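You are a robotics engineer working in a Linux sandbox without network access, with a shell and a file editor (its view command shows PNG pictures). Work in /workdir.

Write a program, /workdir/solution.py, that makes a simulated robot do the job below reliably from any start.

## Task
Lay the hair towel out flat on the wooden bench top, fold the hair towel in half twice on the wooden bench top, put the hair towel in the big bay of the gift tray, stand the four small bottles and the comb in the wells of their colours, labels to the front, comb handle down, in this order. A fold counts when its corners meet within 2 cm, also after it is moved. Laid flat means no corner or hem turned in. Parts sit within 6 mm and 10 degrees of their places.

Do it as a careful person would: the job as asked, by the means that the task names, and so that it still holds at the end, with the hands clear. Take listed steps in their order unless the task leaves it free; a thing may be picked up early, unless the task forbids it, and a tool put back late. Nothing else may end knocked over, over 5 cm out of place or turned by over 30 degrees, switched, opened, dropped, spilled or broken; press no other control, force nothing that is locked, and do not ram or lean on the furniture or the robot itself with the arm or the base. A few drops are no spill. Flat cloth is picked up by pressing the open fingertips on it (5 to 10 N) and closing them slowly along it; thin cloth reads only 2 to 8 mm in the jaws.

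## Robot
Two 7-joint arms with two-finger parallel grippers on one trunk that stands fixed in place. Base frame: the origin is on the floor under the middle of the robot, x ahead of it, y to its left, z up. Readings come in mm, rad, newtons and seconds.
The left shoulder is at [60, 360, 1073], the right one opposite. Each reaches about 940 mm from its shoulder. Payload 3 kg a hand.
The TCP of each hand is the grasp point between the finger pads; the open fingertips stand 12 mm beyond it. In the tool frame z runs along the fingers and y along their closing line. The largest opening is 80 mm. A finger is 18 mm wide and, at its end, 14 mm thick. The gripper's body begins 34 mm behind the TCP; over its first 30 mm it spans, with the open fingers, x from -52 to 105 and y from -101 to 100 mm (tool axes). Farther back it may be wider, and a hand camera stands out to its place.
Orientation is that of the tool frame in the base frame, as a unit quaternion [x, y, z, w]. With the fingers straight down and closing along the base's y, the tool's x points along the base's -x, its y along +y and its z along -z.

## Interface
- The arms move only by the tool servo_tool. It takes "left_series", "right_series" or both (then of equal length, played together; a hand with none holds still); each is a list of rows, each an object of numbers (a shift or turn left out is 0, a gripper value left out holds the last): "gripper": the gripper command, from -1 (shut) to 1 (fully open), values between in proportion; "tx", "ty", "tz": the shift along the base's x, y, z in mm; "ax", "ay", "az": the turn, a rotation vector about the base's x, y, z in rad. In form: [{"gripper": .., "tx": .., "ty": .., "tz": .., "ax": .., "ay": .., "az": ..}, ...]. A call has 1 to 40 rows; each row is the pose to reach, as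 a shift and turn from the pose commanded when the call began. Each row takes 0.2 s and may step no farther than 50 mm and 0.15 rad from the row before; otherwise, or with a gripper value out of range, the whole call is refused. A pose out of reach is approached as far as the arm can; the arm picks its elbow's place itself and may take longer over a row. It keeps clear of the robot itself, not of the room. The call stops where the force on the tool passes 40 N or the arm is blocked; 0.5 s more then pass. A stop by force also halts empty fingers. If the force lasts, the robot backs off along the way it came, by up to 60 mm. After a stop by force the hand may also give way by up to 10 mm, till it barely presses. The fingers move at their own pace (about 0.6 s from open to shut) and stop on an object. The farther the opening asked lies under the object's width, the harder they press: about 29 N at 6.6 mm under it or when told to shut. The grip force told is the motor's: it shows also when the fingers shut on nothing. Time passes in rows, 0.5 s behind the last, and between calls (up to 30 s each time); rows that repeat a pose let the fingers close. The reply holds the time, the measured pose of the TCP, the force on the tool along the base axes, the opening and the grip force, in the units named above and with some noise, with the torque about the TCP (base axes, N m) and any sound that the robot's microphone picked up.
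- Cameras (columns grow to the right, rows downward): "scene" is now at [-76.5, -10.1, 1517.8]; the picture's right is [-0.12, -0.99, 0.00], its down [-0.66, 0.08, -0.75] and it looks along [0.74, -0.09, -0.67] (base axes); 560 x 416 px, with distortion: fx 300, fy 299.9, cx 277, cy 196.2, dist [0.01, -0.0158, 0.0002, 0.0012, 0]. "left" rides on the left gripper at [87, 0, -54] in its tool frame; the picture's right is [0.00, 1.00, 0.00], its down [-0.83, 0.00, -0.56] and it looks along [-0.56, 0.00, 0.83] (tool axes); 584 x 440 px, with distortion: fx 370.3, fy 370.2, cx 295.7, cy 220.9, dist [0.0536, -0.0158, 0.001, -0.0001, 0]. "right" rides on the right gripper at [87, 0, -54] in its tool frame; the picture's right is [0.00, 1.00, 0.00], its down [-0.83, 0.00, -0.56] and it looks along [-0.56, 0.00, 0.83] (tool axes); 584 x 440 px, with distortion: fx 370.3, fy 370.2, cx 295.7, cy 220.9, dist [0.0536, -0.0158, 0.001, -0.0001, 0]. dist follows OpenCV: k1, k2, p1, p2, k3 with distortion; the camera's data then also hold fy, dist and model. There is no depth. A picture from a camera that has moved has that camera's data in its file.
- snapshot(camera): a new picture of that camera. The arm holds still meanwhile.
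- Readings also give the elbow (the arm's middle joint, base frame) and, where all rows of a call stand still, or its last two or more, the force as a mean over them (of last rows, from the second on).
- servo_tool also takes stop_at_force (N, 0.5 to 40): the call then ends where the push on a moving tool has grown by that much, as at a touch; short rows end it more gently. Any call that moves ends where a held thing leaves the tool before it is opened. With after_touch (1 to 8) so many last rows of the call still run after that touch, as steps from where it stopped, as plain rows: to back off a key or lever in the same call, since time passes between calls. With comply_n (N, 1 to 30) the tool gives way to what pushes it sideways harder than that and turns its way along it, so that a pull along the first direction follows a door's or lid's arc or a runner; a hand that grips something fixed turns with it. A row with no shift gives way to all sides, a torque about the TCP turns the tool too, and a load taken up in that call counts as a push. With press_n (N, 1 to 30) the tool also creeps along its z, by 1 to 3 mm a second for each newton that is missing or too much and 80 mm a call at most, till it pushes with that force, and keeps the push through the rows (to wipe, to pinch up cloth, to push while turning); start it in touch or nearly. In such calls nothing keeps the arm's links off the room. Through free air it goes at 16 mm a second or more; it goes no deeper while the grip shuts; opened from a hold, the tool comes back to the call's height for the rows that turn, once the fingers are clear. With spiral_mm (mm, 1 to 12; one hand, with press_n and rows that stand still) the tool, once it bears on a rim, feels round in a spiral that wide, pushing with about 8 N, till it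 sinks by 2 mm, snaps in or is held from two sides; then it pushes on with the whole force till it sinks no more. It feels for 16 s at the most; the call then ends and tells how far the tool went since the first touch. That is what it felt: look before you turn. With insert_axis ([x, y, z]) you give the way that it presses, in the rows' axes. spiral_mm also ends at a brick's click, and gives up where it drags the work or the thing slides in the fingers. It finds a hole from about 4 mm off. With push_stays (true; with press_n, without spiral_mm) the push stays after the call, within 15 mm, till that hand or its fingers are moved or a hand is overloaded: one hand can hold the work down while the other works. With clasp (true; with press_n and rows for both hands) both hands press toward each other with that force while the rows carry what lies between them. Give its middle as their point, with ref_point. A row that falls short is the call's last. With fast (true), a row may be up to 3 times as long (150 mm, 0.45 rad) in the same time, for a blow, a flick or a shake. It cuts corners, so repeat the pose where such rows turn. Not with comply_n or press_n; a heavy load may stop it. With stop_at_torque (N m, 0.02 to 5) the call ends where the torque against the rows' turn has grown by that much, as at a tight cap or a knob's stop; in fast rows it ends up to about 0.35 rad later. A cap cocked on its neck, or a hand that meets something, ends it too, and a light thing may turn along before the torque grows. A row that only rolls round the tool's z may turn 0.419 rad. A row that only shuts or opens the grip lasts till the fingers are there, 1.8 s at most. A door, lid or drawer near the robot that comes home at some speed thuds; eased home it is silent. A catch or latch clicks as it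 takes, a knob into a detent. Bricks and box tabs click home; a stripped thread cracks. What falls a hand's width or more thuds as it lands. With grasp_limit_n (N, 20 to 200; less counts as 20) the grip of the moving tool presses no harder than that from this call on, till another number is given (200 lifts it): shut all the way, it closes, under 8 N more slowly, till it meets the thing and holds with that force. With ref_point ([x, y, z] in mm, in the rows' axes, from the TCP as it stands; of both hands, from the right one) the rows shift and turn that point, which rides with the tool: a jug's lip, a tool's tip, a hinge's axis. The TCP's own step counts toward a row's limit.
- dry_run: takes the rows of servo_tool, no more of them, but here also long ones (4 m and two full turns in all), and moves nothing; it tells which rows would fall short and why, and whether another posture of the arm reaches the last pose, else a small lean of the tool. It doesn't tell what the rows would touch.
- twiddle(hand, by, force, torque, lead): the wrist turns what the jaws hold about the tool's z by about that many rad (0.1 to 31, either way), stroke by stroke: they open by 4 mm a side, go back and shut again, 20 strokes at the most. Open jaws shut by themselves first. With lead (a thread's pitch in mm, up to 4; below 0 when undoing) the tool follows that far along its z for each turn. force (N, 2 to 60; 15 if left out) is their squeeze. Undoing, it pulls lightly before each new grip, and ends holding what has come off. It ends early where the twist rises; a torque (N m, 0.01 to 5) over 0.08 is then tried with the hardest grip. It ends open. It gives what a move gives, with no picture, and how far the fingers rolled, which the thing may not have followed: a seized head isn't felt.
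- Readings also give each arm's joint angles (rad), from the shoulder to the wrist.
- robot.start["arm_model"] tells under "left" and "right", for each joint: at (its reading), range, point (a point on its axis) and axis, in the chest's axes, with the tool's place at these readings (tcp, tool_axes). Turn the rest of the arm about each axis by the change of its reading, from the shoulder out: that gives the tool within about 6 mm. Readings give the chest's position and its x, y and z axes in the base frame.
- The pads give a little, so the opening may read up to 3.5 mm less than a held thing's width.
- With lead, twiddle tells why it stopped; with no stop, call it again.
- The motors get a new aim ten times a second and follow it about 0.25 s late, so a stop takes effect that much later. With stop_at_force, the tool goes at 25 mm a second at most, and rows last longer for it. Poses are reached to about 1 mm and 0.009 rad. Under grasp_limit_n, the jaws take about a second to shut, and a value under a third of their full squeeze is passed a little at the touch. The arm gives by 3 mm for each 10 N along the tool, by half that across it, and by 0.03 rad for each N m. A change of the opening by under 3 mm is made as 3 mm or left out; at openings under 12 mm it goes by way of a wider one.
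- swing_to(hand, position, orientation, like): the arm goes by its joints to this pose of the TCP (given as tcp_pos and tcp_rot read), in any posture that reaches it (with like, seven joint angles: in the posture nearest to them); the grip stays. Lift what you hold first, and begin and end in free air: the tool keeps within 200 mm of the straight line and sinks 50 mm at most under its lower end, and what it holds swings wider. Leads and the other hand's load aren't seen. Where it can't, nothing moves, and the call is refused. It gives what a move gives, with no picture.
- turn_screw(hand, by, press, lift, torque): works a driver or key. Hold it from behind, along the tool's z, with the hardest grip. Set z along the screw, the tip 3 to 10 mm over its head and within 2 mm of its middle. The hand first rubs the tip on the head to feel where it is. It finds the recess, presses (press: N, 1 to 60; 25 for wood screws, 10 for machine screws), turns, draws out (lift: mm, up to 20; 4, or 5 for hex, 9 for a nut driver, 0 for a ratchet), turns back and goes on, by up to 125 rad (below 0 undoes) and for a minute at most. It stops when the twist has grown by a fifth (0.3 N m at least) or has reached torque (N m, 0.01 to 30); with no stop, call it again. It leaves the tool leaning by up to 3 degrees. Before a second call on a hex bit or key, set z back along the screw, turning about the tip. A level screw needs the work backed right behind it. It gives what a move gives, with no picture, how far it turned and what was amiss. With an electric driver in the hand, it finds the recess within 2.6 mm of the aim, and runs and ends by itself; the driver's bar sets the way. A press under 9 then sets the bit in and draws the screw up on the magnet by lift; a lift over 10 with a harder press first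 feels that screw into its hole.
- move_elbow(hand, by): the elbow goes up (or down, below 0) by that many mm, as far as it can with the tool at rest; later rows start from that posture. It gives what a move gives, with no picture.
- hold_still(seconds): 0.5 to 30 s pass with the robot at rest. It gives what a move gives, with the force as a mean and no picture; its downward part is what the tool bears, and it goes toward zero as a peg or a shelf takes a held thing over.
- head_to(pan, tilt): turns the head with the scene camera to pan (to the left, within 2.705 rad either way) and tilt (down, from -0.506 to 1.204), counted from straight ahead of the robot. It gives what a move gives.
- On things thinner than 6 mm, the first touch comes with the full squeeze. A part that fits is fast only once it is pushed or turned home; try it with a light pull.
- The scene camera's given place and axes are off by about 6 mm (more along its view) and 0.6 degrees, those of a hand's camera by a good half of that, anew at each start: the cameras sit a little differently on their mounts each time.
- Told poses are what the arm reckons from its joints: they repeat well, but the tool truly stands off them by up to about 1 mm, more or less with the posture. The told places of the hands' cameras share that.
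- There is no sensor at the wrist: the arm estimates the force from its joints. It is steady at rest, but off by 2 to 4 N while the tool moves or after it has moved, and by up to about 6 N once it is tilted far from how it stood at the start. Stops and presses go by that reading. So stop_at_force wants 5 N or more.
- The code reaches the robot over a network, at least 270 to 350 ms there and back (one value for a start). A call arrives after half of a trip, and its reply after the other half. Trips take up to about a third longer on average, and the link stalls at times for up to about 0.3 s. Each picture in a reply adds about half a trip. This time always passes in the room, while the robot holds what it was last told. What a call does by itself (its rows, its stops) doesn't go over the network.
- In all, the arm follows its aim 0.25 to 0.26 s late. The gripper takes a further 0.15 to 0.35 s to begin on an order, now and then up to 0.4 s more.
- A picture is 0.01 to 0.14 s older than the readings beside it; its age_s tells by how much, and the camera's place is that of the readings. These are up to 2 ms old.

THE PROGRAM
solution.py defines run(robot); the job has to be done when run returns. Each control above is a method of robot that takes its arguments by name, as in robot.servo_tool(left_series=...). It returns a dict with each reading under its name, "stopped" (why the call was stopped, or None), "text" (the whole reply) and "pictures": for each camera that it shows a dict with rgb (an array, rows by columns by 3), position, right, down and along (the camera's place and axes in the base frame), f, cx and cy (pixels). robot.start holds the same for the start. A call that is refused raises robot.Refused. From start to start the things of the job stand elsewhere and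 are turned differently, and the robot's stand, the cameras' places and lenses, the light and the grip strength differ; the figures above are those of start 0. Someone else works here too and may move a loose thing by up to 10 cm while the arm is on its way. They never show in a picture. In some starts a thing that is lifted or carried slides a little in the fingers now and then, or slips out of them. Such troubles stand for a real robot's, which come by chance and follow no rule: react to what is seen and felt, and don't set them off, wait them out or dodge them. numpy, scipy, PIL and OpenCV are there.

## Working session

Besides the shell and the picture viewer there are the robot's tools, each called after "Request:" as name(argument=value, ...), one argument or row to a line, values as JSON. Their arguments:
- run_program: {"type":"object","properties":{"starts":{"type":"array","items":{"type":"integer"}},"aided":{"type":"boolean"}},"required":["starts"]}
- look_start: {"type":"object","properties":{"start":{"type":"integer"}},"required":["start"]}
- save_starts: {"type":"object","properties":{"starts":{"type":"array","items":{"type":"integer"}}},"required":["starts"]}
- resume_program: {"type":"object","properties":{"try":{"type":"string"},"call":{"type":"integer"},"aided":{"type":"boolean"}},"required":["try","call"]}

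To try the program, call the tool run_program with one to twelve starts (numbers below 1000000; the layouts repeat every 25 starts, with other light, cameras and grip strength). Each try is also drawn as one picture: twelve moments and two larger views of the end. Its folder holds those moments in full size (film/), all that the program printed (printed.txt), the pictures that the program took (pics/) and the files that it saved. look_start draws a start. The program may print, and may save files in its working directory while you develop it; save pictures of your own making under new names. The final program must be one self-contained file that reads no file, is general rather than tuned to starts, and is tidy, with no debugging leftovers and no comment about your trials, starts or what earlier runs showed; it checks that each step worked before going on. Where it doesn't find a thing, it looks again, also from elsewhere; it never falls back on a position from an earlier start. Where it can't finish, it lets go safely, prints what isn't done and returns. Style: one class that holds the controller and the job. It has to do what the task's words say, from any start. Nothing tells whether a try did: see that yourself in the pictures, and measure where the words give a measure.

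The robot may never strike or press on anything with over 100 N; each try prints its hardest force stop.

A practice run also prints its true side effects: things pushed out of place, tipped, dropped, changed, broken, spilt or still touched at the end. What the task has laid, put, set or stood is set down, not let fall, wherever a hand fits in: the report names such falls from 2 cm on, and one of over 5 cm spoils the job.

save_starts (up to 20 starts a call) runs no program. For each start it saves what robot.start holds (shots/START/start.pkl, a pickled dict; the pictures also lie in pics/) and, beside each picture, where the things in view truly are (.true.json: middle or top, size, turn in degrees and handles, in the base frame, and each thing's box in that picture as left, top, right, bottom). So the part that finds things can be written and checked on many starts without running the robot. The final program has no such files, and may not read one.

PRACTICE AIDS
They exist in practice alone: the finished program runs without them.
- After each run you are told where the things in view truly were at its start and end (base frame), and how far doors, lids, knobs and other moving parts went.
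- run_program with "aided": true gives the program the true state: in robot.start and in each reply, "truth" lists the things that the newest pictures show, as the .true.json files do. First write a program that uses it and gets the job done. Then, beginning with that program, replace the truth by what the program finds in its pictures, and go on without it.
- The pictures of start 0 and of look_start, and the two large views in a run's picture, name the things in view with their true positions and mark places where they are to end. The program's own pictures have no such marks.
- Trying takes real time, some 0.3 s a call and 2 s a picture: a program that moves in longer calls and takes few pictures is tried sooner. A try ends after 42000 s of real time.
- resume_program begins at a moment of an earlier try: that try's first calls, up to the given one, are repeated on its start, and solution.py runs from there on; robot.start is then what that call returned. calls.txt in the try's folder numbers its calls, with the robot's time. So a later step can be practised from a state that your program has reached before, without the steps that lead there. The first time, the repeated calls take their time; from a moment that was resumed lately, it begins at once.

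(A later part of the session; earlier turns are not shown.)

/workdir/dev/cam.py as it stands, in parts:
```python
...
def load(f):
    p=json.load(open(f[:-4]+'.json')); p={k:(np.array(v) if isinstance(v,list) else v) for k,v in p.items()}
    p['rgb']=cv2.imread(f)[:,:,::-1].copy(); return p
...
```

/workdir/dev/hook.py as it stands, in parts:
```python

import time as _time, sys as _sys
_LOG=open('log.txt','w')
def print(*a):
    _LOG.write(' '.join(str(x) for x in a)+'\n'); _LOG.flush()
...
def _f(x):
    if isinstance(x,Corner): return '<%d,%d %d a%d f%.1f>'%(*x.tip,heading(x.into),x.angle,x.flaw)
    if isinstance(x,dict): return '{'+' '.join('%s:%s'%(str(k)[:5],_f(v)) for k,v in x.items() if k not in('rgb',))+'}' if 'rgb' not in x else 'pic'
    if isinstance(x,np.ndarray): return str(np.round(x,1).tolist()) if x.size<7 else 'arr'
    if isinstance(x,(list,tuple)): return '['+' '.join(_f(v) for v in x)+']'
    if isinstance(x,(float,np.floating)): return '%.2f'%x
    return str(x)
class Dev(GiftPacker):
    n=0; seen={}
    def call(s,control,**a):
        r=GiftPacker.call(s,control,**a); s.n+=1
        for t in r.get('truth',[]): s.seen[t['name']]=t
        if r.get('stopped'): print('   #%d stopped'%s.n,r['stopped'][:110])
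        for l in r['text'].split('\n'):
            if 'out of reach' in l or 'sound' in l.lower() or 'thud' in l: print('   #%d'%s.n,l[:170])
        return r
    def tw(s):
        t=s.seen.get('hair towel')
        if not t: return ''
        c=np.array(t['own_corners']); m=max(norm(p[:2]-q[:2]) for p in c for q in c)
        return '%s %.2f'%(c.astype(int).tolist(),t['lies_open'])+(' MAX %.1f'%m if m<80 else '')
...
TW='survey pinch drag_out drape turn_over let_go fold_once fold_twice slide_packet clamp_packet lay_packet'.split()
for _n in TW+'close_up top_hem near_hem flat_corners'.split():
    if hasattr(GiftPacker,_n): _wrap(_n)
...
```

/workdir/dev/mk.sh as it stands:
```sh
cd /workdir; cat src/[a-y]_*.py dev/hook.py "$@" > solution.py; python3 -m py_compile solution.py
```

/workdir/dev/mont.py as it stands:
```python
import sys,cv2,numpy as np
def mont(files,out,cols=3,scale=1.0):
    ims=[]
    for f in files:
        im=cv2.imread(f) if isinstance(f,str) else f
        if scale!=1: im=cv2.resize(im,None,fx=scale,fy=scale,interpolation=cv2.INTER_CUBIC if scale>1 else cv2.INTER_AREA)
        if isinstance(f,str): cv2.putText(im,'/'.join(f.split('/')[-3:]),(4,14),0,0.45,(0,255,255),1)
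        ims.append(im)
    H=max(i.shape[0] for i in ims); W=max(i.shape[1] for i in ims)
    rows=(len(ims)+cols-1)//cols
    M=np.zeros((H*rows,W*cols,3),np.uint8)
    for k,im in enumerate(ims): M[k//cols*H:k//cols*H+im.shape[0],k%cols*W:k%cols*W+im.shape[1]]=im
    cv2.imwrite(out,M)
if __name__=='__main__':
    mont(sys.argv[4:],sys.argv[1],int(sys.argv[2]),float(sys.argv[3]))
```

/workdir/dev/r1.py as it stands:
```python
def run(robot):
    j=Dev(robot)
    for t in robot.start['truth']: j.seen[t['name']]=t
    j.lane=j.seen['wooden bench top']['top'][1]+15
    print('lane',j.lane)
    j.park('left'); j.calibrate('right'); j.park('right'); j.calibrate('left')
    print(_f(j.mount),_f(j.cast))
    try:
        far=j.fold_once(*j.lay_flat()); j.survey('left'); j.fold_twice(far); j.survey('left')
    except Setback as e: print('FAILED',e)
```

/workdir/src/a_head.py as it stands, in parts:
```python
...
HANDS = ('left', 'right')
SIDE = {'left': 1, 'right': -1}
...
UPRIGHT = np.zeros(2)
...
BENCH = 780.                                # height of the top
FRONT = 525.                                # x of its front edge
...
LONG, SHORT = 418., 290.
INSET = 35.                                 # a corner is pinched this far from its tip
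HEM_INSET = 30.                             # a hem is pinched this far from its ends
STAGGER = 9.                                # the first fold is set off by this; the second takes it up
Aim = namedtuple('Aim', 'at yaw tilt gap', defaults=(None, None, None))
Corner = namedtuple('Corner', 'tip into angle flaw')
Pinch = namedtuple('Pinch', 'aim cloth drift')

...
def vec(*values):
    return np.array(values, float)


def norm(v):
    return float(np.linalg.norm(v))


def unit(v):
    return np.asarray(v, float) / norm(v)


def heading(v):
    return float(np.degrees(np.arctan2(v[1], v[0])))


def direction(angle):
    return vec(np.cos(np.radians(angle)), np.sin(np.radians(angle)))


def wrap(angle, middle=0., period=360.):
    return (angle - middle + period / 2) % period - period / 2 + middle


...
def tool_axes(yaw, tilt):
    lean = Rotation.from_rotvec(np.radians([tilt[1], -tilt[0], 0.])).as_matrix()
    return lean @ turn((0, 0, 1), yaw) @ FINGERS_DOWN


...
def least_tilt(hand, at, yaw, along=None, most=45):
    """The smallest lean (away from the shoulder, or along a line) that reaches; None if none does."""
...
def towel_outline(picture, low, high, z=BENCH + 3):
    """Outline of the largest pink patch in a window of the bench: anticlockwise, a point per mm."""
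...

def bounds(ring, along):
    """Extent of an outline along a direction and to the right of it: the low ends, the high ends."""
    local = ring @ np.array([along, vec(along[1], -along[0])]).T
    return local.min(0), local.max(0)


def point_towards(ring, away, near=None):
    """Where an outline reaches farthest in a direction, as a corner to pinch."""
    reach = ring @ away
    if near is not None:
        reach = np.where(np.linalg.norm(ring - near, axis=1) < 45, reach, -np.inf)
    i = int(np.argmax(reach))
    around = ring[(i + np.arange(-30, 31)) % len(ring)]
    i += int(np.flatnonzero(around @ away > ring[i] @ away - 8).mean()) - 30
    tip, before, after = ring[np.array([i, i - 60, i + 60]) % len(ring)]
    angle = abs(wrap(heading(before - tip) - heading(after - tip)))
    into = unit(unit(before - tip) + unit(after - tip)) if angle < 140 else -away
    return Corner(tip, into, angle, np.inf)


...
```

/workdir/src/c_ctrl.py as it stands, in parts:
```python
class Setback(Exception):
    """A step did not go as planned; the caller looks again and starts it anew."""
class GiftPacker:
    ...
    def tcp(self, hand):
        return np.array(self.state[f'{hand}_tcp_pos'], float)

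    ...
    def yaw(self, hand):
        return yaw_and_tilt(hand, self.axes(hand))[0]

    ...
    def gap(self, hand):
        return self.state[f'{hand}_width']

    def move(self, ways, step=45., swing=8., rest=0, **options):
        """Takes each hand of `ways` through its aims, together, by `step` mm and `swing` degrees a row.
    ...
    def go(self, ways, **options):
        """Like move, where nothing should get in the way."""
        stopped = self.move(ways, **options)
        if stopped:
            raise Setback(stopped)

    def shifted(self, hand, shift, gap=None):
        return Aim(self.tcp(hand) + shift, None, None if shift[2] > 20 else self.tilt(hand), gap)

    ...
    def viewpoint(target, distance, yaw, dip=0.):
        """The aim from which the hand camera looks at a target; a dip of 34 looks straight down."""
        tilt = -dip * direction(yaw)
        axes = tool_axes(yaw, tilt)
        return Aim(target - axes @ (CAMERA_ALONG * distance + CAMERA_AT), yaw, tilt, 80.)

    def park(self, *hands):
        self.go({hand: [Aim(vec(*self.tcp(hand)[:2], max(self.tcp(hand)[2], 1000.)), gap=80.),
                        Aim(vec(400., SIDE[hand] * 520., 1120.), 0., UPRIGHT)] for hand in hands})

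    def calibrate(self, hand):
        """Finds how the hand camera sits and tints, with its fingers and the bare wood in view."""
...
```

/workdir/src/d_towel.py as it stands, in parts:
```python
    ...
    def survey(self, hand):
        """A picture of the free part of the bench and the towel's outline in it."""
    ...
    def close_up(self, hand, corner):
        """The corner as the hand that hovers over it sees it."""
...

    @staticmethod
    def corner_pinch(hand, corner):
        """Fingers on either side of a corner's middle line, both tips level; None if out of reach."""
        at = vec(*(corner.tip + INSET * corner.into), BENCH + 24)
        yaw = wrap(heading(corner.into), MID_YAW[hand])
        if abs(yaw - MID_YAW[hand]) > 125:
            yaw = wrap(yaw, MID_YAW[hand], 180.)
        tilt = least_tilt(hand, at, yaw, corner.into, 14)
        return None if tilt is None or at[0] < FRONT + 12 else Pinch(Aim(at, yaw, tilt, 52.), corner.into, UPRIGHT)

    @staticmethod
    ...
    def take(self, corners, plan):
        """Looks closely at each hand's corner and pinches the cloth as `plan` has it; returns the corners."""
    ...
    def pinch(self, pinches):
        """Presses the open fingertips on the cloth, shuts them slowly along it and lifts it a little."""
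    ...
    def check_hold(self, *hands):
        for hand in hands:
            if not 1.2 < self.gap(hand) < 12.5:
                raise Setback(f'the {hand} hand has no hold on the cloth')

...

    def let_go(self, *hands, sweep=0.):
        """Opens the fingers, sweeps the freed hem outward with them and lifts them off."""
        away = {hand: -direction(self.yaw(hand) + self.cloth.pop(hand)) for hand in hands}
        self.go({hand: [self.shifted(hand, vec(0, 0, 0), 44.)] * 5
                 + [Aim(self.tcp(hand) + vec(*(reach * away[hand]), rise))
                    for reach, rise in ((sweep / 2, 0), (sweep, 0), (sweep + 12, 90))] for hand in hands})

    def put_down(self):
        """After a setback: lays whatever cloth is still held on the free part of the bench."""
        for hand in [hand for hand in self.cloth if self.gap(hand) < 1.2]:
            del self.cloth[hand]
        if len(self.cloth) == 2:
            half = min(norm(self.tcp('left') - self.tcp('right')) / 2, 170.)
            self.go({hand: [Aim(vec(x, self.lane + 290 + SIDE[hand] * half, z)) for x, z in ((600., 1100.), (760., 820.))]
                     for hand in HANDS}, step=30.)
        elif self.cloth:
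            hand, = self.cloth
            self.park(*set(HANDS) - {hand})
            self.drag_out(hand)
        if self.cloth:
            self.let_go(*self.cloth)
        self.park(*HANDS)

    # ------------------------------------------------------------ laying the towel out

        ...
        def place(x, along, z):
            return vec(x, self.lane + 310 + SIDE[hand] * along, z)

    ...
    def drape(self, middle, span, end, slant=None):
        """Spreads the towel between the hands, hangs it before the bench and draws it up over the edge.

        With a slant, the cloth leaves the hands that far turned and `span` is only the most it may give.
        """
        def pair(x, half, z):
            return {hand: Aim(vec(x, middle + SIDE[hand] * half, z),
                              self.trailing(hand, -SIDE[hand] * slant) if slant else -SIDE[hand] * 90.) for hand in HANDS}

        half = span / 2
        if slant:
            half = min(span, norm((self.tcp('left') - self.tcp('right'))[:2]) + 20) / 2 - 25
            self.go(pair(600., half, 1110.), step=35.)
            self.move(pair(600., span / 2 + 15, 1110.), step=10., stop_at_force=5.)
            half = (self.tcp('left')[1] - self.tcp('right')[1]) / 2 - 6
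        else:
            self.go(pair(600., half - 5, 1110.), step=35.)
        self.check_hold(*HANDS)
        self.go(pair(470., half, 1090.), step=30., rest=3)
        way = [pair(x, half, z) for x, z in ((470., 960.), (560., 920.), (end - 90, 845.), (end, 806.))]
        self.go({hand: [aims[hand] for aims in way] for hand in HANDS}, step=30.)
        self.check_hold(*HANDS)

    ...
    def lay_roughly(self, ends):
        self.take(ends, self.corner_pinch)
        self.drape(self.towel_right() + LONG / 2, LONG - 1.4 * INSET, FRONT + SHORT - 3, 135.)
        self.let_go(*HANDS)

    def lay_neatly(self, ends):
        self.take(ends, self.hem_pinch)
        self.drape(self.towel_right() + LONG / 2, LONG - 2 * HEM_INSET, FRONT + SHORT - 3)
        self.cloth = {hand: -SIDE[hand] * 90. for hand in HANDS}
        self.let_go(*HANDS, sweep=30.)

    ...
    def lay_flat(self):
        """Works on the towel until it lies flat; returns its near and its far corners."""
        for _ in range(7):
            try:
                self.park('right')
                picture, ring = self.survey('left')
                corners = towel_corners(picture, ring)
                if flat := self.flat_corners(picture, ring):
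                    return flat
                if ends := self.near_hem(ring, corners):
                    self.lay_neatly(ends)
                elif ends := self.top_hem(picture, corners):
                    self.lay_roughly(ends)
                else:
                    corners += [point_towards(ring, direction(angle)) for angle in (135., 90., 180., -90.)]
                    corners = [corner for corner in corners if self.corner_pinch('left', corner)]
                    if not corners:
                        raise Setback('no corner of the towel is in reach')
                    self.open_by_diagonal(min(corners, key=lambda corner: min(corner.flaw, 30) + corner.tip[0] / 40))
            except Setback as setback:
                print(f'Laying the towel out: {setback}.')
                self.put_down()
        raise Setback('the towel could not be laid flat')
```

```bash
cd /workdir; python3 - <<'E'
s=open('src/d_towel.py').read()
a=s.index("    def let_go("); b=s.index("    # ------------------------------------------------------------ laying the towel out")
s=s[:a]+'''    def let_go(self, *hands):
        """Opens the fingers and lifts them off, away from the cloth, so that its edge unrolls outward."""
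        away = {hand: -direction(self.yaw(hand) + self.cloth.pop(hand)) for hand in hands}
        self.go({hand: [self.shifted(hand, vec(0, 0, 0), 44.)] * 5
                 + [Aim(self.tcp(hand) + vec(*(reach * away[hand]), rise)) for reach, rise in ((15, 5), (28, 25), (28, 90))]
                 for hand in hands})

    def put_down(self):
        """After a setback: lays whatever cloth is still held on the free part of the bench."""
        self.cloth = {hand: angle for hand, angle in self.cloth.items() if self.gap(hand) > 1.2}
        if self.cloth:
            half = min(norm(self.tcp('left') - self.tcp('right')) / 2, 150.)
            if len(self.cloth) == 1:
                self.park(*set(HANDS) - set(self.cloth))
                half = 20.
            self.move({hand: [Aim(vec(x, self.lane + 270 + SIDE[hand] * half, z), -SIDE[hand] * 60.)
                              for x, z in ((570., 1150.), (760., 830.))] for hand in self.cloth}, step=30.)
            self.let_go(*self.cloth)
        self.park(*HANDS)

'''+s[b:]
s=s.replace("self.let_go(*HANDS, sweep=30.)","self.let_go(*HANDS)")
s=s.replace("""                self.park('right')
                picture, ring = self.survey('left')
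                corners""","""                self.put_down()
                picture, ring = self.survey('left')
                corners""").replace("""{setback}.')
                self.put_down()
""","""{setback}.')
""").replace("""            self.let_go(*self.cloth)
        self.park(*HANDS)
""","""            self.let_go(*self.cloth)
        self.park('right')
""").replace('"""After a setback: lays whatever cloth is still held on the free part of the bench."""','"""Lays whatever cloth is still held on the free part of the bench, and clears the view."""')
open('src/d_towel.py','w').write(s)
s=open('src/a_head.py').read()
a=s.index("def bounds("); b=s.index("def point_towards(")
s=s[:a]+'''def box_round(ring, along):
    """The rectangle round an outline whose length runs in a given direction."""
    axes = np.array([along, right_of(along)])
    low, high = (ring @ axes.T).min(0), (ring @ axes.T).max(0)
    return Box((low + high) / 2 @ axes, along, *(high - low))


'''+s[b:]
s=s.replace("""Pinch = namedtuple(""","""Box = namedtuple('Box', 'middle along length width')
Pinch = namedtuple(""")
s=s.replace("""def wrap(angle""","""def right_of(v):
    return vec(v[1], -v[0])


def wrap(angle""")
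open('src/a_head.py','w').write(s)
E
cat > src/e_fold.py <<'E'

    # ------------------------------------------------------------ folding

    def turn_over(self, ends, height):
        """Carries the held hem to the aims in an arch and lets go of it there."""
        ways = {}
        for hand, end in ends.items():
            start = self.tcp(hand)
            ways[hand] = [Aim(start + (end.at - start) * (1 - np.cos(angle)) / 2 + (0, 0, height * np.sin(angle)),
                              self.yaw(hand) + (end.yaw - self.yaw(hand)) * angle / np.pi)
                          for angle in np.linspace(0, np.pi, 9)[1:]]
        self.go(ways, step=30., rest=1)
        self.check_hold(*ends)
        for hand in ends:
            self.cloth[hand] += 180.
        self.let_go(*ends)

    def fold_once(self, near, far):
        """Lays the near hem on the far one; returns the outer far corner at each end of the strip."""
        self.go({hand: Aim(vec(*(corner.tip + 30 * corner.into), BENCH + 130), -SIDE[hand] * 90., None, 80.)
                 for hand, corner in far.items()}, rest=1)
        far = {hand: self.close_up(hand, corner) for hand, corner in far.items()}
        if max(corner.flaw for corner in far.values()) > 8:
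            raise Setback('a far corner does not lie flat')
        self.take(near, self.hem_pinch)
        along = unit(far['left'].tip - far['right'].tip)
        across = right_of(along)
        middle = (far['left'].tip + far['right'].tip) / 2
        self.turn_over({hand: Aim(vec(*(middle - 40 * across + (SIDE[hand] * (LONG / 2 - HEM_INSET) - STAGGER) * along),
                                      BENCH + 35), heading(across) - SIDE[hand] * 90) for hand in HANDS}, 80.)

        self.go({hand: Aim(vec(*(far[hand].tip - 70 * across - SIDE[hand] * 50 * along), BENCH + 150), -SIDE[hand] * 90., None, 80.)
                 for hand in HANDS}, rest=1)
        tips = {}
        for hand in HANDS:
            outward = SIDE[hand] * along
            ring = towel_outline(self.picture(hand), far[hand].tip - (220, 120), far[hand].tip + (80, 120), BENCH + 8)
            if ring is None:
                raise Setback('the folded towel is not where it was')
            end = box_round(ring[ring @ outward > (ring @ outward).max() - 70], along)
            tips[hand] = end.middle + end.length / 2 * outward + end.width / 2 * across
            print('END', hand, _f(end), _f(tips[hand] - far[hand].tip))
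        return tips

    def fold_twice(self, tips):
        """Lays the left end of the strip on its right end."""
        along = unit(tips['left'] - tips['right'])
        across = right_of(along)
        grip = Aim(vec(*(tips['left'] - 22 * along - 55 * across), BENCH + 25), heading(across), -5 * along, 56.)
        self.go({'left': grip._replace(at=grip.at + (0, 0, 80)), 'right': self.parking('right')})
        self.pinch({'left': Pinch(grip, -along, -along)})
        end = tips['right'] + (52 + STAGGER) * along - 55 * across
        self.turn_over({'left': Aim(vec(*end, BENCH + 48), heading(across))}, 120.)
        return self.find_packet('left', tips['right'] + 105 * along - 75 * across, along)

    def find_packet(self, hand, middle, along):
        """The rectangle round the twice folded towel; its length runs from the open end to the spine."""
        self.go({hand: Aim(vec(*middle, BENCH + 260) + (20, 0, 0), 0., None, 80.)}, rest=1)
        ring = towel_outline(self.picture(hand), middle - 220, middle + 220, BENCH + 15)
        if ring is None:
            raise Setback('the folded towel is not where it was')
        return box_round(ring, direction(wrap(cv2.minAreaRect(ring.astype(np.float32))[2], heading(along), 90.)))
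E
python3 - <<'E'
s=open('/workdir/src/c_ctrl.py').read()
s=s.replace("""    def park(self, *hands):
        self.go({hand: [Aim(vec(*self.tcp(hand)[:2], max(self.tcp(hand)[2], 1000.)), gap=80.),
                        Aim(vec(400., SIDE[hand] * 520., 1120.), 0., UPRIGHT)] for hand in hands})
""","""    @staticmethod
    def parking(hand):
        return Aim(vec(400., SIDE[hand] * 520., 1120.), 0., UPRIGHT, 80.)

    def park(self, *hands):
        hands = [hand for hand in hands if norm(self.tcp(hand) - self.parking(hand).at) > 10]
        if hands:
            self.go({hand: [Aim(vec(*self.tcp(hand)[:2], max(self.tcp(hand)[2], 1000.)), gap=80.), self.parking(hand)]
                     for hand in hands})
""")
open('/workdir/src/c_ctrl.py','w').write(s)
s=open('/workdir/dev/hook.py').read()
s=s.replace("'close_up top_hem","'find_packet close_up top_hem")
open('/workdir/dev/hook.py','w').write(s)
E
sed -i "s/far=j.fold_once.*/j.fold_twice(j.fold_once(*j.lay_flat()))/" dev/r1.py
cat > dev/r2.py <<'E'
def run(robot):
    j=Dev(robot); j.n=0
    j.lane=LANE; j.mount=MOUNT; j.cast=CAST
    try:
        STEPS
    except Setback as e: print('FAILED',e)
E
sh dev/mk.sh dev/r1.py
```

```text
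(no output)
```

Request:
run_program(
  starts=[1,3,5,8],
  aided=true,
)

```text
start 1: the program ran to its end; ended at 208 s after 77 calls; force stops 0; side effects: none; picture: runs/026_start1/film.png
truly, at the start (base frame, mm): hair towel middle [718.0, 123.0, 809.0], its own corners [[807.0, 200.0, 783.0], [705.0, 99.0, 784.0], [594.0, 165.0, 783.0], [751.0, 54.0, 784.0]], 20% lying open; wooden bench top top [770.0, -150.0, 780.0], turned -90.0 degrees; big bay of the gift tray top [667.0, -240.0, 784.0], turned -90.0 degrees; mini shampoo middle [754.0, -407.0, 833.0], turned 34.0 degrees; mini conditioner middle [628.0, -495.0, 841.0], turned -105.0 degrees; hair oil middle [564.0, -625.0, 821.0], turned 27.0 degrees; hair serum middle [568.0, -515.0, 833.0], turned -90.0 degrees; comb middle [568.0, -459.0, 855.0], turned -90.0 degrees; kit board middle [600.0, -455.0, 795.0], turned -90.0 degrees; gift tray middle [705.0, -240.0, 798.0], turned -90.0 degrees
truly, at the end (base frame, mm): hair towel middle [775.0, 38.0, 792.0], its own corners [[841.0, -62.0, 788.0], [856.0, -66.0, 792.0], [838.0, -60.0, 804.0], [843.0, -55.0, 783.0]], 27% lying open; wooden bench top top [770.0, -150.0, 780.0], turned -90.0 degrees; big bay of the gift tray top [667.0, -240.0, 784.0], turned -90.0 degrees; mini shampoo middle [754.0, -407.0, 833.0], turned 34.0 degrees; mini conditioner middle [628.0, -495.0, 841.0], turned -105.0 degrees; hair oil middle [564.0, -625.0, 821.0], turned 27.0 degrees; hair serum middle [568.0, -515.0, 833.0], turned -90.0 degrees; comb middle [568.0, -459.0, 855.0], turned -90.0 degrees; lab beaker middle [995.0, 225.0, 827.0], turned -180.0 degrees; gift tray middle [705.0, -240.0, 798.0], turned -90.0 degrees; kit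 board middle [600.0, -455.0, 795.0], turned -90.0 degrees; conditioner bottle middle [1177.0, 7.0, 941.0], turned -90.0 degrees; conditioner bottle middle [1177.0, 81.0, 941.0], turned -90.0 degrees; conditioner bottle middle [1175.0, -83.0, 941.0], turned -93.0 degrees; kitchen scale tare button middle [1094.0, 230.0, 799.0], slid to -0.0 (shut 0.0, open 2.0); flip lid middle [1177.0, 7.0, 840.0], turned to 0.0 degrees (shut 0.0, open 165.0)
truly, parts that move: kitchen scale tare button slides from 0 (shut) to 2 (open) mm: -0 at the start, -0 to -0 on the way, -0 at the end; flip lid turns from 0 (shut) to 165 (open) degrees: 0 at the start, 0 to 0 on the way, 0 at the end

start 3: the program ran to its end; ended at 374 s after 137 calls; force stops 1, the hardest at 45 N; side effects: none; picture: runs/026_start3/film.png
truly, at the start (base frame, mm): hair towel middle [704.0, 199.0, 810.0], its own corners [[799.0, 265.0, 783.0], [688.0, 172.0, 784.0], [593.0, 249.0, 783.0], [826.0, 199.0, 788.0]], 19% lying open; wooden bench top top [770.0, -50.0, 780.0], turned -90.0 degrees; big bay of the gift tray top [667.0, -140.0, 784.0], turned -90.0 degrees; mini shampoo middle [725.0, -377.0, 833.0], turned 123.0 degrees; mini conditioner middle [628.0, -395.0, 841.0], turned -105.0 degrees; hair oil middle [562.0, -492.0, 821.0], turned -17.0 degrees; hair serum middle [568.0, -415.0, 833.0], turned -90.0 degrees; comb middle [568.0, -359.0, 855.0], turned -90.0 degrees; kit board middle [600.0, -355.0, 795.0], turned -90.0 degrees; gift tray middle [705.0, -140.0, 798.0], turned -90.0 degrees
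truly, at the end (base frame, mm): hair towel middle [779.0, 105.0, 791.0], its own corners [[855.0, 3.0, 797.0], [854.0, -1.0, 790.0], [849.0, 4.0, 783.0], [855.0, 24.0, 804.0]], 26% lying open; wooden bench top top [770.0, -50.0, 780.0], turned -90.0 degrees; big bay of the gift tray top [667.0, -148.0, 784.0], turned -91.0 degrees; mini shampoo middle [725.0, -377.0, 833.0], turned 123.0 degrees; mini conditioner middle [628.0, -395.0, 841.0], turned -105.0 degrees; hair oil middle [562.0, -492.0, 821.0], turned -17.0 degrees; hair serum middle [568.0, -415.0, 833.0], turned -90.0 degrees; comb middle [568.0, -359.0, 855.0], turned -90.0 degrees; gift tray middle [705.0, -148.0, 798.0], turned -91.0 degrees; lab beaker middle [995.0, 325.0, 827.0], turned 180.0 degrees; conditioner bottle middle [1177.0, 105.0, 941.0], turned -94.0 degrees; conditioner bottle middle [1177.0, 181.0, 941.0], turned -90.0 degrees; conditioner bottle middle [1184.0, 17.0, 941.0], turned -86.0 degrees; conditioner bottle middle [1177.0, -65.0, 941.0], turned -90.0 degrees; kit board middle [600.0, -355.0, 795.0], turned -90.0 degrees; flip lid middle [1176.0, 105.0, 840.0], turned to 0.0 degrees (shut 0.0, open 165.0)
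truly, parts that move: flip lid turns from 0 (shut) to 165 (open) degrees: 0 at the start, 0 to 0 on the way, 0 at the end; kitchen scale tare button slides from 0 (shut) to 2 (open) mm: -0 at the start, -0 to -0 on the way, -0 at the end

start 5: the program ran to its end; ended at 198 s after 77 calls; force stops 0; side effects: none; picture: runs/026_start5/film.png
truly, at the start (base frame, mm): hair towel middle [743.0, 124.0, 808.0], its own corners [[822.0, 197.0, 783.0], [724.0, 89.0, 783.0], [623.0, 180.0, 783.0], [870.0, 157.0, 785.0]], 20% lying open; wooden bench top top [770.0, -150.0, 780.0], turned -90.0 degrees; big bay of the gift tray top [667.0, -240.0, 784.0], turned -90.0 degrees; mini shampoo middle [661.0, -626.0, 833.0], turned -119.0 degrees; mini conditioner middle [628.0, -495.0, 841.0], turned -105.0 degrees; hair oil middle [742.0, -487.0, 821.0], turned 82.0 degrees; hair serum middle [568.0, -515.0, 833.0], turned -90.0 degrees; comb middle [568.0, -459.0, 855.0], turned -90.0 degrees; kit board middle [600.0, -455.0, 795.0], turned -90.0 degrees; gift tray middle [705.0, -240.0, 798.0], turned -90.0 degrees
truly, at the end (base frame, mm): hair towel middle [781.0, 39.0, 792.0], its own corners [[849.0, -63.0, 787.0], [865.0, -65.0, 790.0], [836.0, -62.0, 801.0], [847.0, -52.0, 783.0]], 28% lying open; wooden bench top top [770.0, -150.0, 780.0], turned -90.0 degrees; big bay of the gift tray top [667.0, -240.0, 784.0], turned -90.0 degrees; mini shampoo middle [661.0, -626.0, 833.0], turned -119.0 degrees; mini conditioner middle [628.0, -495.0, 841.0], turned -105.0 degrees; hair oil middle [742.0, -487.0, 821.0], turned 82.0 degrees; hair serum middle [568.0, -515.0, 833.0], turned -90.0 degrees; comb middle [568.0, -459.0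, 855.0], turned -90.0 degrees; lab beaker middle [995.0, 225.0, 827.0], turned -180.0 degrees; gift tray middle [705.0, -240.0, 798.0], turned -90.0 degrees; conditioner bottle middle [1177.0, 81.0, 941.0], turned -90.0 degrees; conditioner bottle middle [1180.0, -6.0, 941.0], turned -94.0 degrees; kit board middle [600.0, -455.0, 795.0], turned -90.0 degrees; conditioner bottle middle [1177.0, -91.0, 941.0], turned -90.0 degrees; kitchen scale tare button middle [1094.0, 230.0, 799.0], slid to -0.0 (shut 0.0, open 2.0); flip lid middle [1177.0, 81.0, 840.0], turned to 0.0 degrees (shut 0.0, open 165.0)
truly, parts that move: flip lid turns from 0 (shut) to 165 (open) degrees: 0 at the start, 0 to 0 on the way, 0 at the end; kitchen scale tare button slides from 0 (shut) to 2 (open) mm: -0 at the start, -0 to -0 on the way, -0 at the end; flip lid turns from 0 (shut) to 165 (open) degrees: 0 at the start, 0 to 0 on the way, 0 at the end; flip lid turns from 0 (shut) to 165 (open) degrees: 0 at the start, 0 to 0 on the way, 0 at the end

start 8: the program ran to its end; ended at 345 s after 117 calls; force stops 0; side effects: none; picture: runs/026_start8/film.png
truly, at the start (base frame, mm): hair towel middle [724.0, 82.0, 808.0], its own corners [[823.0, 142.0, 783.0], [706.0, 57.0, 783.0], [607.0, 134.0, 783.0], [854.0, 64.0, 792.0]], 20% lying open; wooden bench top top [770.0, -150.0, 780.0], turned -90.0 degrees; big bay of the gift tray top [667.0, -240.0, 784.0], turned -90.0 degrees; mini shampoo middle [715.0, -447.0, 833.0], turned 54.0 degrees; mini conditioner middle [628.0, -495.0, 841.0], turned -105.0 degrees; hair oil middle [589.0, -618.0, 821.0], turned 5.0 degrees; hair serum middle [568.0, -515.0, 833.0], turned -90.0 degrees; comb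 middle [568.0, -459.0, 855.0], turned -90.0 degrees; kit board middle [600.0, -455.0, 795.0], turned -90.0 degrees; gift tray middle [705.0, -240.0, 798.0], turned -90.0 degrees
truly, at the end (base frame, mm): hair towel middle [787.0, 42.0, 794.0], its own corners [[852.0, -58.0, 788.0], [868.0, -64.0, 786.0], [848.0, -55.0, 801.0], [843.0, -50.0, 783.0]], 27% lying open; wooden bench top top [770.0, -150.0, 780.0], turned -90.0 degrees; big bay of the gift tray top [667.0, -240.0, 784.0], turned -90.0 degrees; mini shampoo middle [715.0, -447.0, 833.0], turned 54.0 degrees; mini conditioner middle [628.0, -495.0, 841.0], turned -105.0 degrees; hair oil middle [589.0, -618.0, 821.0], turned 5.0 degrees; hair serum middle [568.0, -515.0, 833.0], turned -90.0 degrees; comb middle [568.0, -459.0, 855.0], turned -90.0 degrees; lab beaker middle [995.0, 225.0, 827.0], turned -180.0 degrees; gift tray middle [705.0, -240.0, 798.0], turned -90.0 degrees; conditioner bottle middle [1177.0, 81.0, 941.0], turned -90.0 degrees; kit board middle [600.0, -455.0, 795.0], turned -90.0 degrees; conditioner bottle middle [1187.0, 1.0, 941.0], turned -90.0 degrees; conditioner bottle middle [1184.0, -89.0, 941.0], turned -84.0 degrees; kitchen scale tare button middle [1094.0, 230.0, 799.0], slid to -0.0 (shut 0.0, open 2.0); flip lid middle [1177.0, 81.0, 840.0], turned to 0.0 degrees (shut 0.0, open 165.0)
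truly, parts that move: flip lid turns from 0 (shut) to 165 (open) degrees: 0 at the start, 0 to 0 on the way, 0 at the end; kitchen scale tare button slides from 0 (shut) to 2 (open) mm: -0 at the start, -0 to -0 on the way, -0 at the end
```

```bash
cd /workdir; for s in 1 3 5 8; do echo == $s; grep -E "stopped|Laying|FAIL" runs/026_start$s/log.txt | grep -v "as was asked" | cut -c1-190;  awk '/flat_corners  -> \[/{f=1} f' runs/026_start$s/log.txt | grep -E "flat_c|pinch|let_go|END|find_p" | cut -c1-200; done
```

```text
== 1
#55 t158 flat_corners  -> [{left:<545,358 -46 a87 f0.3> right:<549,-57 47 a89 f0.2>} {left:<845,361 -132 a85 f0.3> right:<846,-54 134 a85 f0.5>}] | w 79.9 79.9 | 
#64 t176 pinch  -> None | w 4.1 4.1 | [[600, -53, 834], [585, 353, 826], [838, 358, 791], [838, -59, 794]] 0.88
#66 t184 let_go [left right] -> None | w 44.0 44.0 | [[837, -65, 795], [857, 346, 795], [840, 358, 784], [840, -59, 791]] 0.51
END left [[779.7, 324.2] [-0.0, 1.0] 69.78 156.01] [14.1, 4.1]
END right [[770.9, -33.8] [-0.0, 1.0] 69.62 151.00] [-0.2, -10.2]
#73 t198 pinch  -> None | w 7.8 79.9 | [[839, -61, 795], [853, 295, 857], [829, 315, 828], [841, -54, 791]] 0.46
#75 t205 let_go [left] -> None | w 43.7 79.9 | [[841, -62, 788], [856, -66, 792], [838, -60, 804], [843, -55, 783]] 0.27 MAX 19.0
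#77 t207 find_packet [left [774.3, 38.9] [0.0, 1.0]] -> [[808.3, 40.0] [-0.0, 1.0] 213.37 87.33] | w 79.5 79.9 | 
== 3
   #38 stopped stopped in row 19 (right hand): the force on the tool passed its limit at 45 N (the readings are from after th
#38 t106 drape [209.00 369.00 812.00 135.00] -> !! stopped in row 19 (right hand): the force on the tool passed | w 4.0 7.4 | [[838, 43, 804], [828, 394, 808], [596, 403, 783], [651, -6, 783
Laying the towel out: stopped in row 19 (right hand): the force on the tool passed its limit at 45 N (the readings are from after the stop); the commanded pose is now the measured one.
#115 t327 flat_corners  -> [{left:<543,412 -47 a87 f0.4> right:<556,-3 49 a89 f0.1>} {left:<840,416 -133 a87 f0.3> right:<846,8 134 a88 f0.5>}] | w 79.9 79.9 | 
#124 t343 pinch  -> None | w 5.2 4.1 | [[586, 408, 829], [602, -1, 830], [848, 2, 786], [838, 417, 790]] 0.89
#126 t350 let_go [left right] -> None | w 44.3 44.3 | [[849, 406, 796], [853, -3, 797], [849, 2, 783], [840, 417, 785]] 0.52
END left [[773.9, 384.5] [-0.0, 1.0] 69.29 154.21] [8.8, 6.0]
END right [[781.3, 25.7] [-0.0, 1.0] 69.75 150.83] [3.5, -9.7]
#133 t364 pinch  -> None | w 11.2 79.9 | [[846, 373, 846], [853, -1, 797], [849, 4, 783], [836, 374, 834]] 0.46
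#135 t371 let_go [left] -> None | w 44.1 79.9 | [[855, 3, 797], [854, -1, 790], [849, 4, 783], [855, 24, 804]] 0.26 MAX 25.0
#137 t373 find_packet [left [780.8, 96.9] [-0.0, 1.0]] -> [[806.5, 108.2] [-0.0, 1.0] 213.25 99.46] | w 79.9 79.9 | 
== 5
#55 t151 flat_corners  -> [{left:<545,356 -45 a89 f0.4> right:<553,-59 49 a90 f0.3>} {left:<844,356 -134 a92 f0.7> right:<850,-56 134 a85 f0.3>}] | w 80.0 80.0 | 
#64 t167 pinch  -> None | w 4.4 4.4 | [[595, -57, 828], [583, 349, 825], [835, 359, 792], [842, -58, 792]] 0.88
#66 t175 let_go [left right] -> None | w 44.4 44.4 | [[848, -68, 791], [866, 343, 786], [836, 359, 789], [845, -58, 787]] 0.52
END left [[785.1, 324.6] [-0.0, 1.0] 69.68 157.42] [21.7, 8.4]
END right [[775.4, -38.7] [-0.0, 1.0] 69.32 153.52] [2.5, -13.8]
#73 t188 pinch  -> None | w 6.8 80.0 | [[849, -62, 790], [861, 300, 856], [832, 313, 830], [846, -51, 787]] 0.47
#75 t196 let_go [left] -> None | w 43.8 80.0 | [[849, -63, 787], [865, -65, 790], [836, -62, 801], [847, -52, 783]] 0.28 MAX 29.2
#77 t198 find_packet [left [780.4, 35.1] [0.0, 1.0]] -> [[819.2, 39.3] [-0.0, 1.0] 213.54 82.92] | w 80.0 80.0 | 
== 8
Laying the towel out: the left hand has no hold on the cloth.
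Laying the towel out: the left hand has no hold on the cloth.
#95 t293 flat_corners  -> [{left:<548,358 -46 a89 f0.2> right:<549,-57 46 a91 f0.4>} {left:<847,357 -134 a87 f0.6> right:<847,-57 133 a86 f0.4>}] | w 79.9 79.9 | 
#104 t311 pinch  -> None | w 4.8 4.4 | [[594, -54, 827], [586, 353, 828], [838, 361, 791], [838, -57, 793]] 0.88
#106 t320 let_go [left right] -> None | w 43.9 44.5 | [[849, -64, 794], [866, 347, 789], [840, 361, 784], [841, -57, 786]] 0.52
END left [[786.1, 325.6] [-0.0, 1.0] 69.79 157.22] [19.9, 5.3]
END right [[777.1, -34.8] [-0.0, 1.0] 69.82 158.03] [7.7, -11.8]
#113 t335 pinch  -> None | w 6.8 79.9 | [[851, -58, 793], [859, 305, 860], [836, 310, 829], [843, -51, 785]] 0.46
#115 t342 let_go [left] -> None | w 43.9 79.9 | [[852, -58, 788], [868, -64, 786], [848, -55, 801], [843, -50, 783]] 0.27 MAX 28.7
#117 t345 find_packet [left [783.4, 37.5] [0.0, 1.0]] -> [[818.7, 38.3] [-0.0, 1.0] 218.13 86.12] | w 79.9 79.9 | 
```

```bash
cd /workdir; python3 dev/mont.py /tmp/a.png 3 0.8 $(for s in 1 3 5 8; do ls runs/026_start$s/pics/*.png | tail -3; done)
```

```text
(no output)
```

View /tmp/a.png

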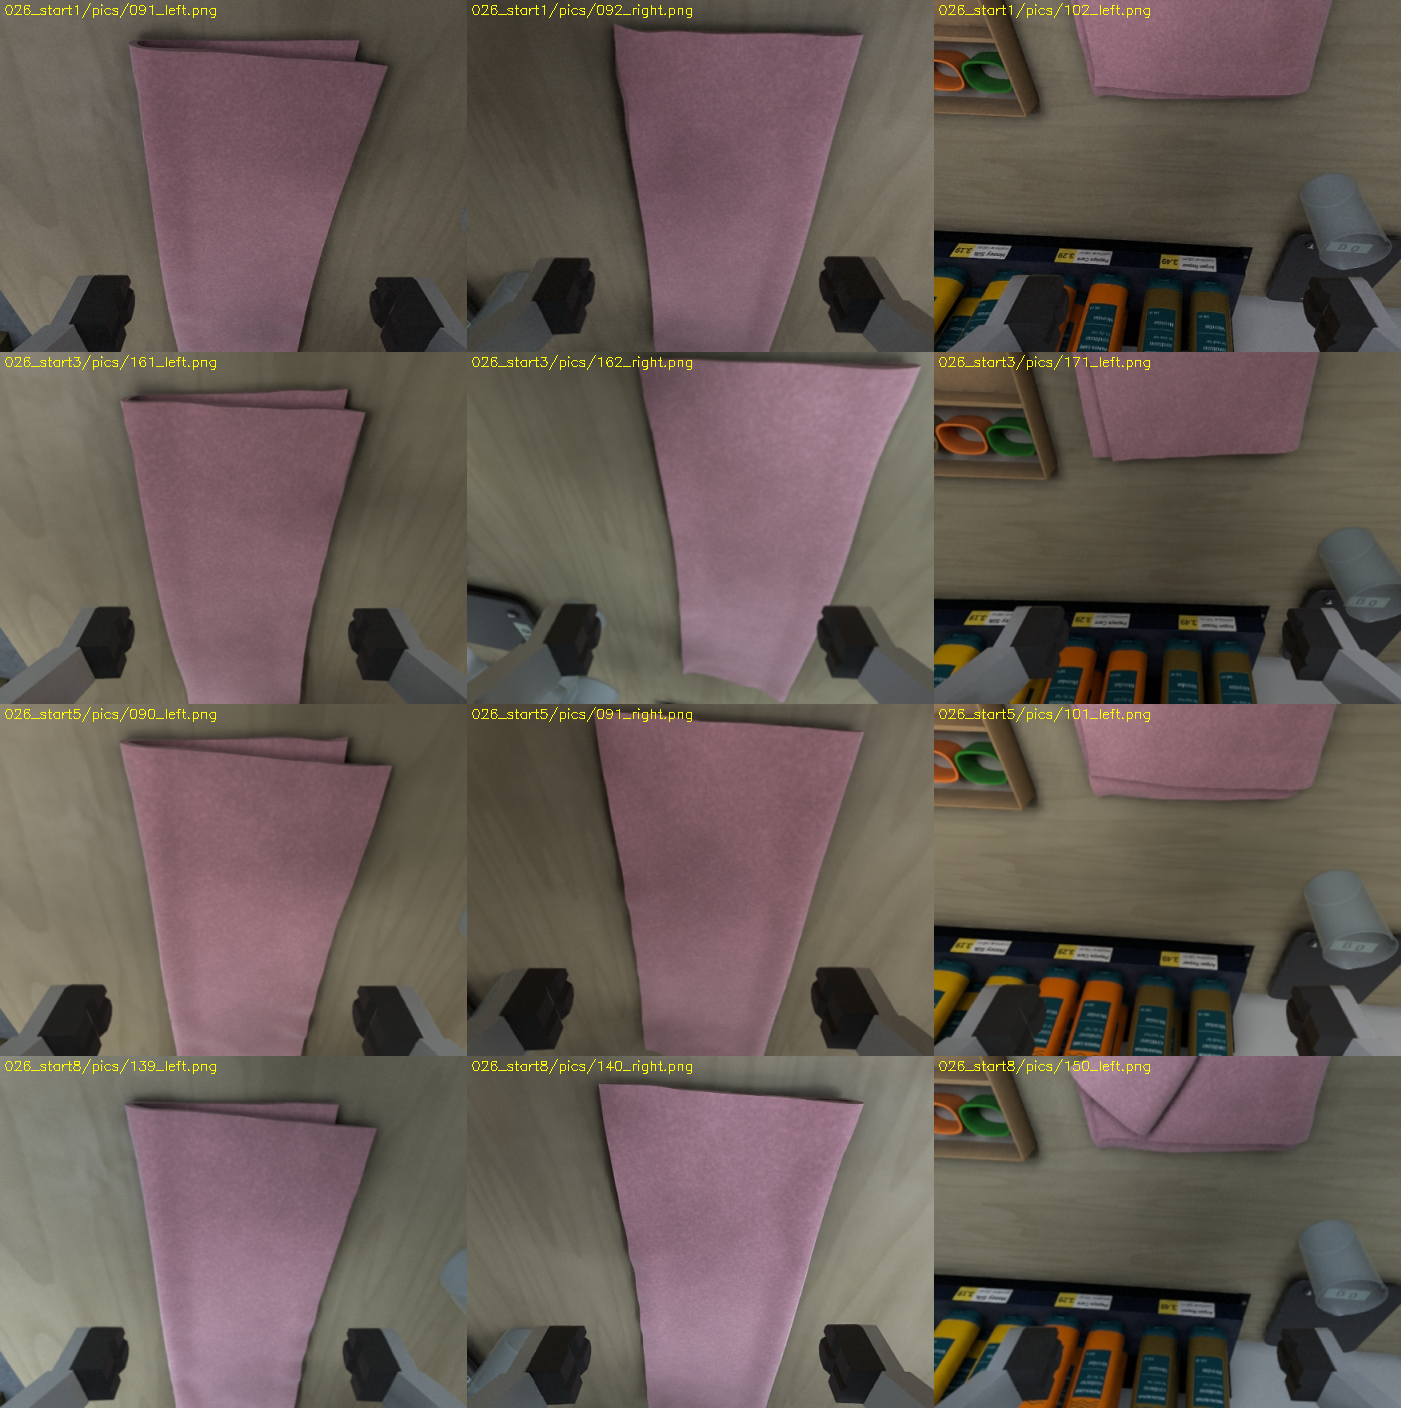

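```bash
cd /workdir; python3 - <<'E'
s=open('src/e_fold.py').read()
a=s.index("    def turn_over("); b=s.index("    def fold_once(")
s=s[:a]+'''    def turn_over(self, ends, onward, height):
        """Carries the held edge over in an arch until the rear fingertip pins it at each hand's aim.

        That finger stays put while the other opens, so the edge unrolls from a known place.
        """
        ways, opening = {}, {}
        for hand, end in ends.items():
            tilt = least_tilt(hand, end.at + vec(*(35 * onward), 30), end.yaw)
            if tilt is None:
                raise Setback('the fold is out of reach')
            tilt = tilt + max(0., 5. - tilt @ onward) * onward
            axes = tool_axes(end.yaw, tilt)
            spread = axes[:, 1] * np.sign(axes[:2, 1] @ onward)
            start, goal = self.tcp(hand), end.at - 12 * axes[:, 2] + 2 * spread + (0, 0, 8 * spread[2] + 5 * abs(axes[2, 0]))
            ways[hand] = [Aim(start + (goal - start) * (1 - np.cos(np.pi * part)) / 2 + (0, 0, height * np.sin(np.pi * part)),
                              self.yaw(hand) + (end.yaw - self.yaw(hand)) * part,
                              self.tilt(hand) + (tilt - self.tilt(hand)) * min(1., 1.3 * part))
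                          for part in np.linspace(0, 1, 9)[1:]]
            opening[hand] = [Aim(goal + spread * (gap - self.gap(hand)) / 2 + (0, 0, rise), end.yaw, tilt, gap)
                             for gap, rise in [(gap, 0) for gap in (16, 16, 24, 32, 40, 48, 56, 64, 64, 64, 64)] + [(64, 30), (64, 60)]]
        self.go(ways, step=30., rest=1)
        print('OVER', self.tw(), _f([self.tcp(h) for h in ends]), _f([self.tilt(h) for h in ends]), _f([self.state[h + '_ft_force'] for h in ends]))
        self.check_hold(*ends)
        self.cloth.clear()
        self.go(opening)

'''+s[b:]
s=s.replace("""(middle - 40 * across + (SIDE[hand] * (LONG / 2 - HEM_INSET) - STAGGER) * along),
                                      BENCH + 35), heading(across) - SIDE[hand] * 90) for hand in HANDS}, 80.)""","""(middle - 42 * across + (SIDE[hand] * (LONG / 2 - HEM_INSET) - STAGGER) * along),
                                      BENCH + 8), heading(across) - SIDE[hand] * 90) for hand in HANDS}, across, 70.)""")
s=s.replace("55 * across","72 * across").replace("(52 + STAGGER) * along","(50 + STAGGER) * along").replace("Aim(vec(*end, BENCH + 48), heading(across))}, 120.)","Aim(vec(*end, BENCH + 16), heading(across))}, -along, 115.)")
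s=s.replace("self.go({hand: Aim(vec(*middle, BENCH + 260) + (20, 0, 0), 0., None, 80.)}, rest=1)","self.go({hand: self.viewpoint(vec(*middle, BENCH), 300., 0., 10.)}, rest=1)")
s=s.replace("50 * along), BENCH + 150)","20 * along), BENCH + 150)")
open('src/e_fold.py','w').write(s)
s=open('src/d_towel.py').read()
s=s.replace("(end - 90, 845.), (end, 806.))","(end - 90, 850.), (end, 822. if slant else 806.))")
s=s.replace("LONG - 1.4 * INSET, FRONT + SHORT - 3, 135.)","LONG - 1.4 * INSET, FRONT + SHORT - 15, 135.)")
open('src/d_towel.py','w').write(s)
s=open('dev/hook.py').read()
s=s.replace("""        return r
    def tw(s):""","""        s.hist.append((r.get('t'),r.get('left_tcp_pos'),_copy.deepcopy({k:v for k,v in s.__dict__.items() if k not in('robot','state','hist')})))
        if s.n%5==0: s.dump()
        return r
    def dump(s): _pk.dump(s.hist,open('states.pkl','wb'))
    def restore(s):
        import glob
        st=s.robot.start
        for f in sorted(glob.glob('/workdir/runs/*/states.pkl'))[::-1]:
            for t,p,d in _pk.load(open(f,'rb')):
                if t is not None and abs(t-st['t'])<0.06 and p is not None and norm(np.subtract(p,st['left_tcp_pos']))<0.6:
                    s.__dict__.update(d); print('restored',f,s.n); return True
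        return False
    def tw(s):""").replace("n=0; seen={}","n=0; seen={}; hist=[]").replace("import time as _time, sys as _sys","import time as _time, sys as _sys, copy as _copy, pickle as _pk")
open('dev/hook.py','w').write(s)
E
cat > dev/r1.py <<'E'
def run(robot):
    j=Dev(robot)
    for t in robot.start.get('truth',[]): j.seen[t['name']]=t
    if robot.start['t']<1:
        j.lane=j.seen['wooden bench top']['top'][1]+15
        print('lane',j.lane)
        j.park('left'); j.calibrate('right'); j.park('right'); j.calibrate('left')
        print(_f(j.mount),_f(j.cast))
    else: assert j.restore()
    try:
        j.fold_twice(j.fold_once(*j.lay_flat()))
    except Setback as e: print('FAILED',e)
    j.dump()
E
cat > dev/fl.sh <<'E'
cd /workdir; for d in runs/$1_start*; do echo == $d; grep -E "stopped|Laying|FAIL|out of reach" $d/log.txt | grep -v "as was asked" | cut -c1-170;  awk '/flat_corners  -> \[/{f=1} f' $d/log.txt | grep -E "${2:-flat_c|OVER|turn_over|END|find_p}" | cut -c1-${3:-200}; tail -3 $d/printed.txt; done
E
sh dev/mk.sh dev/r1.py
```

```text
(no output)
```

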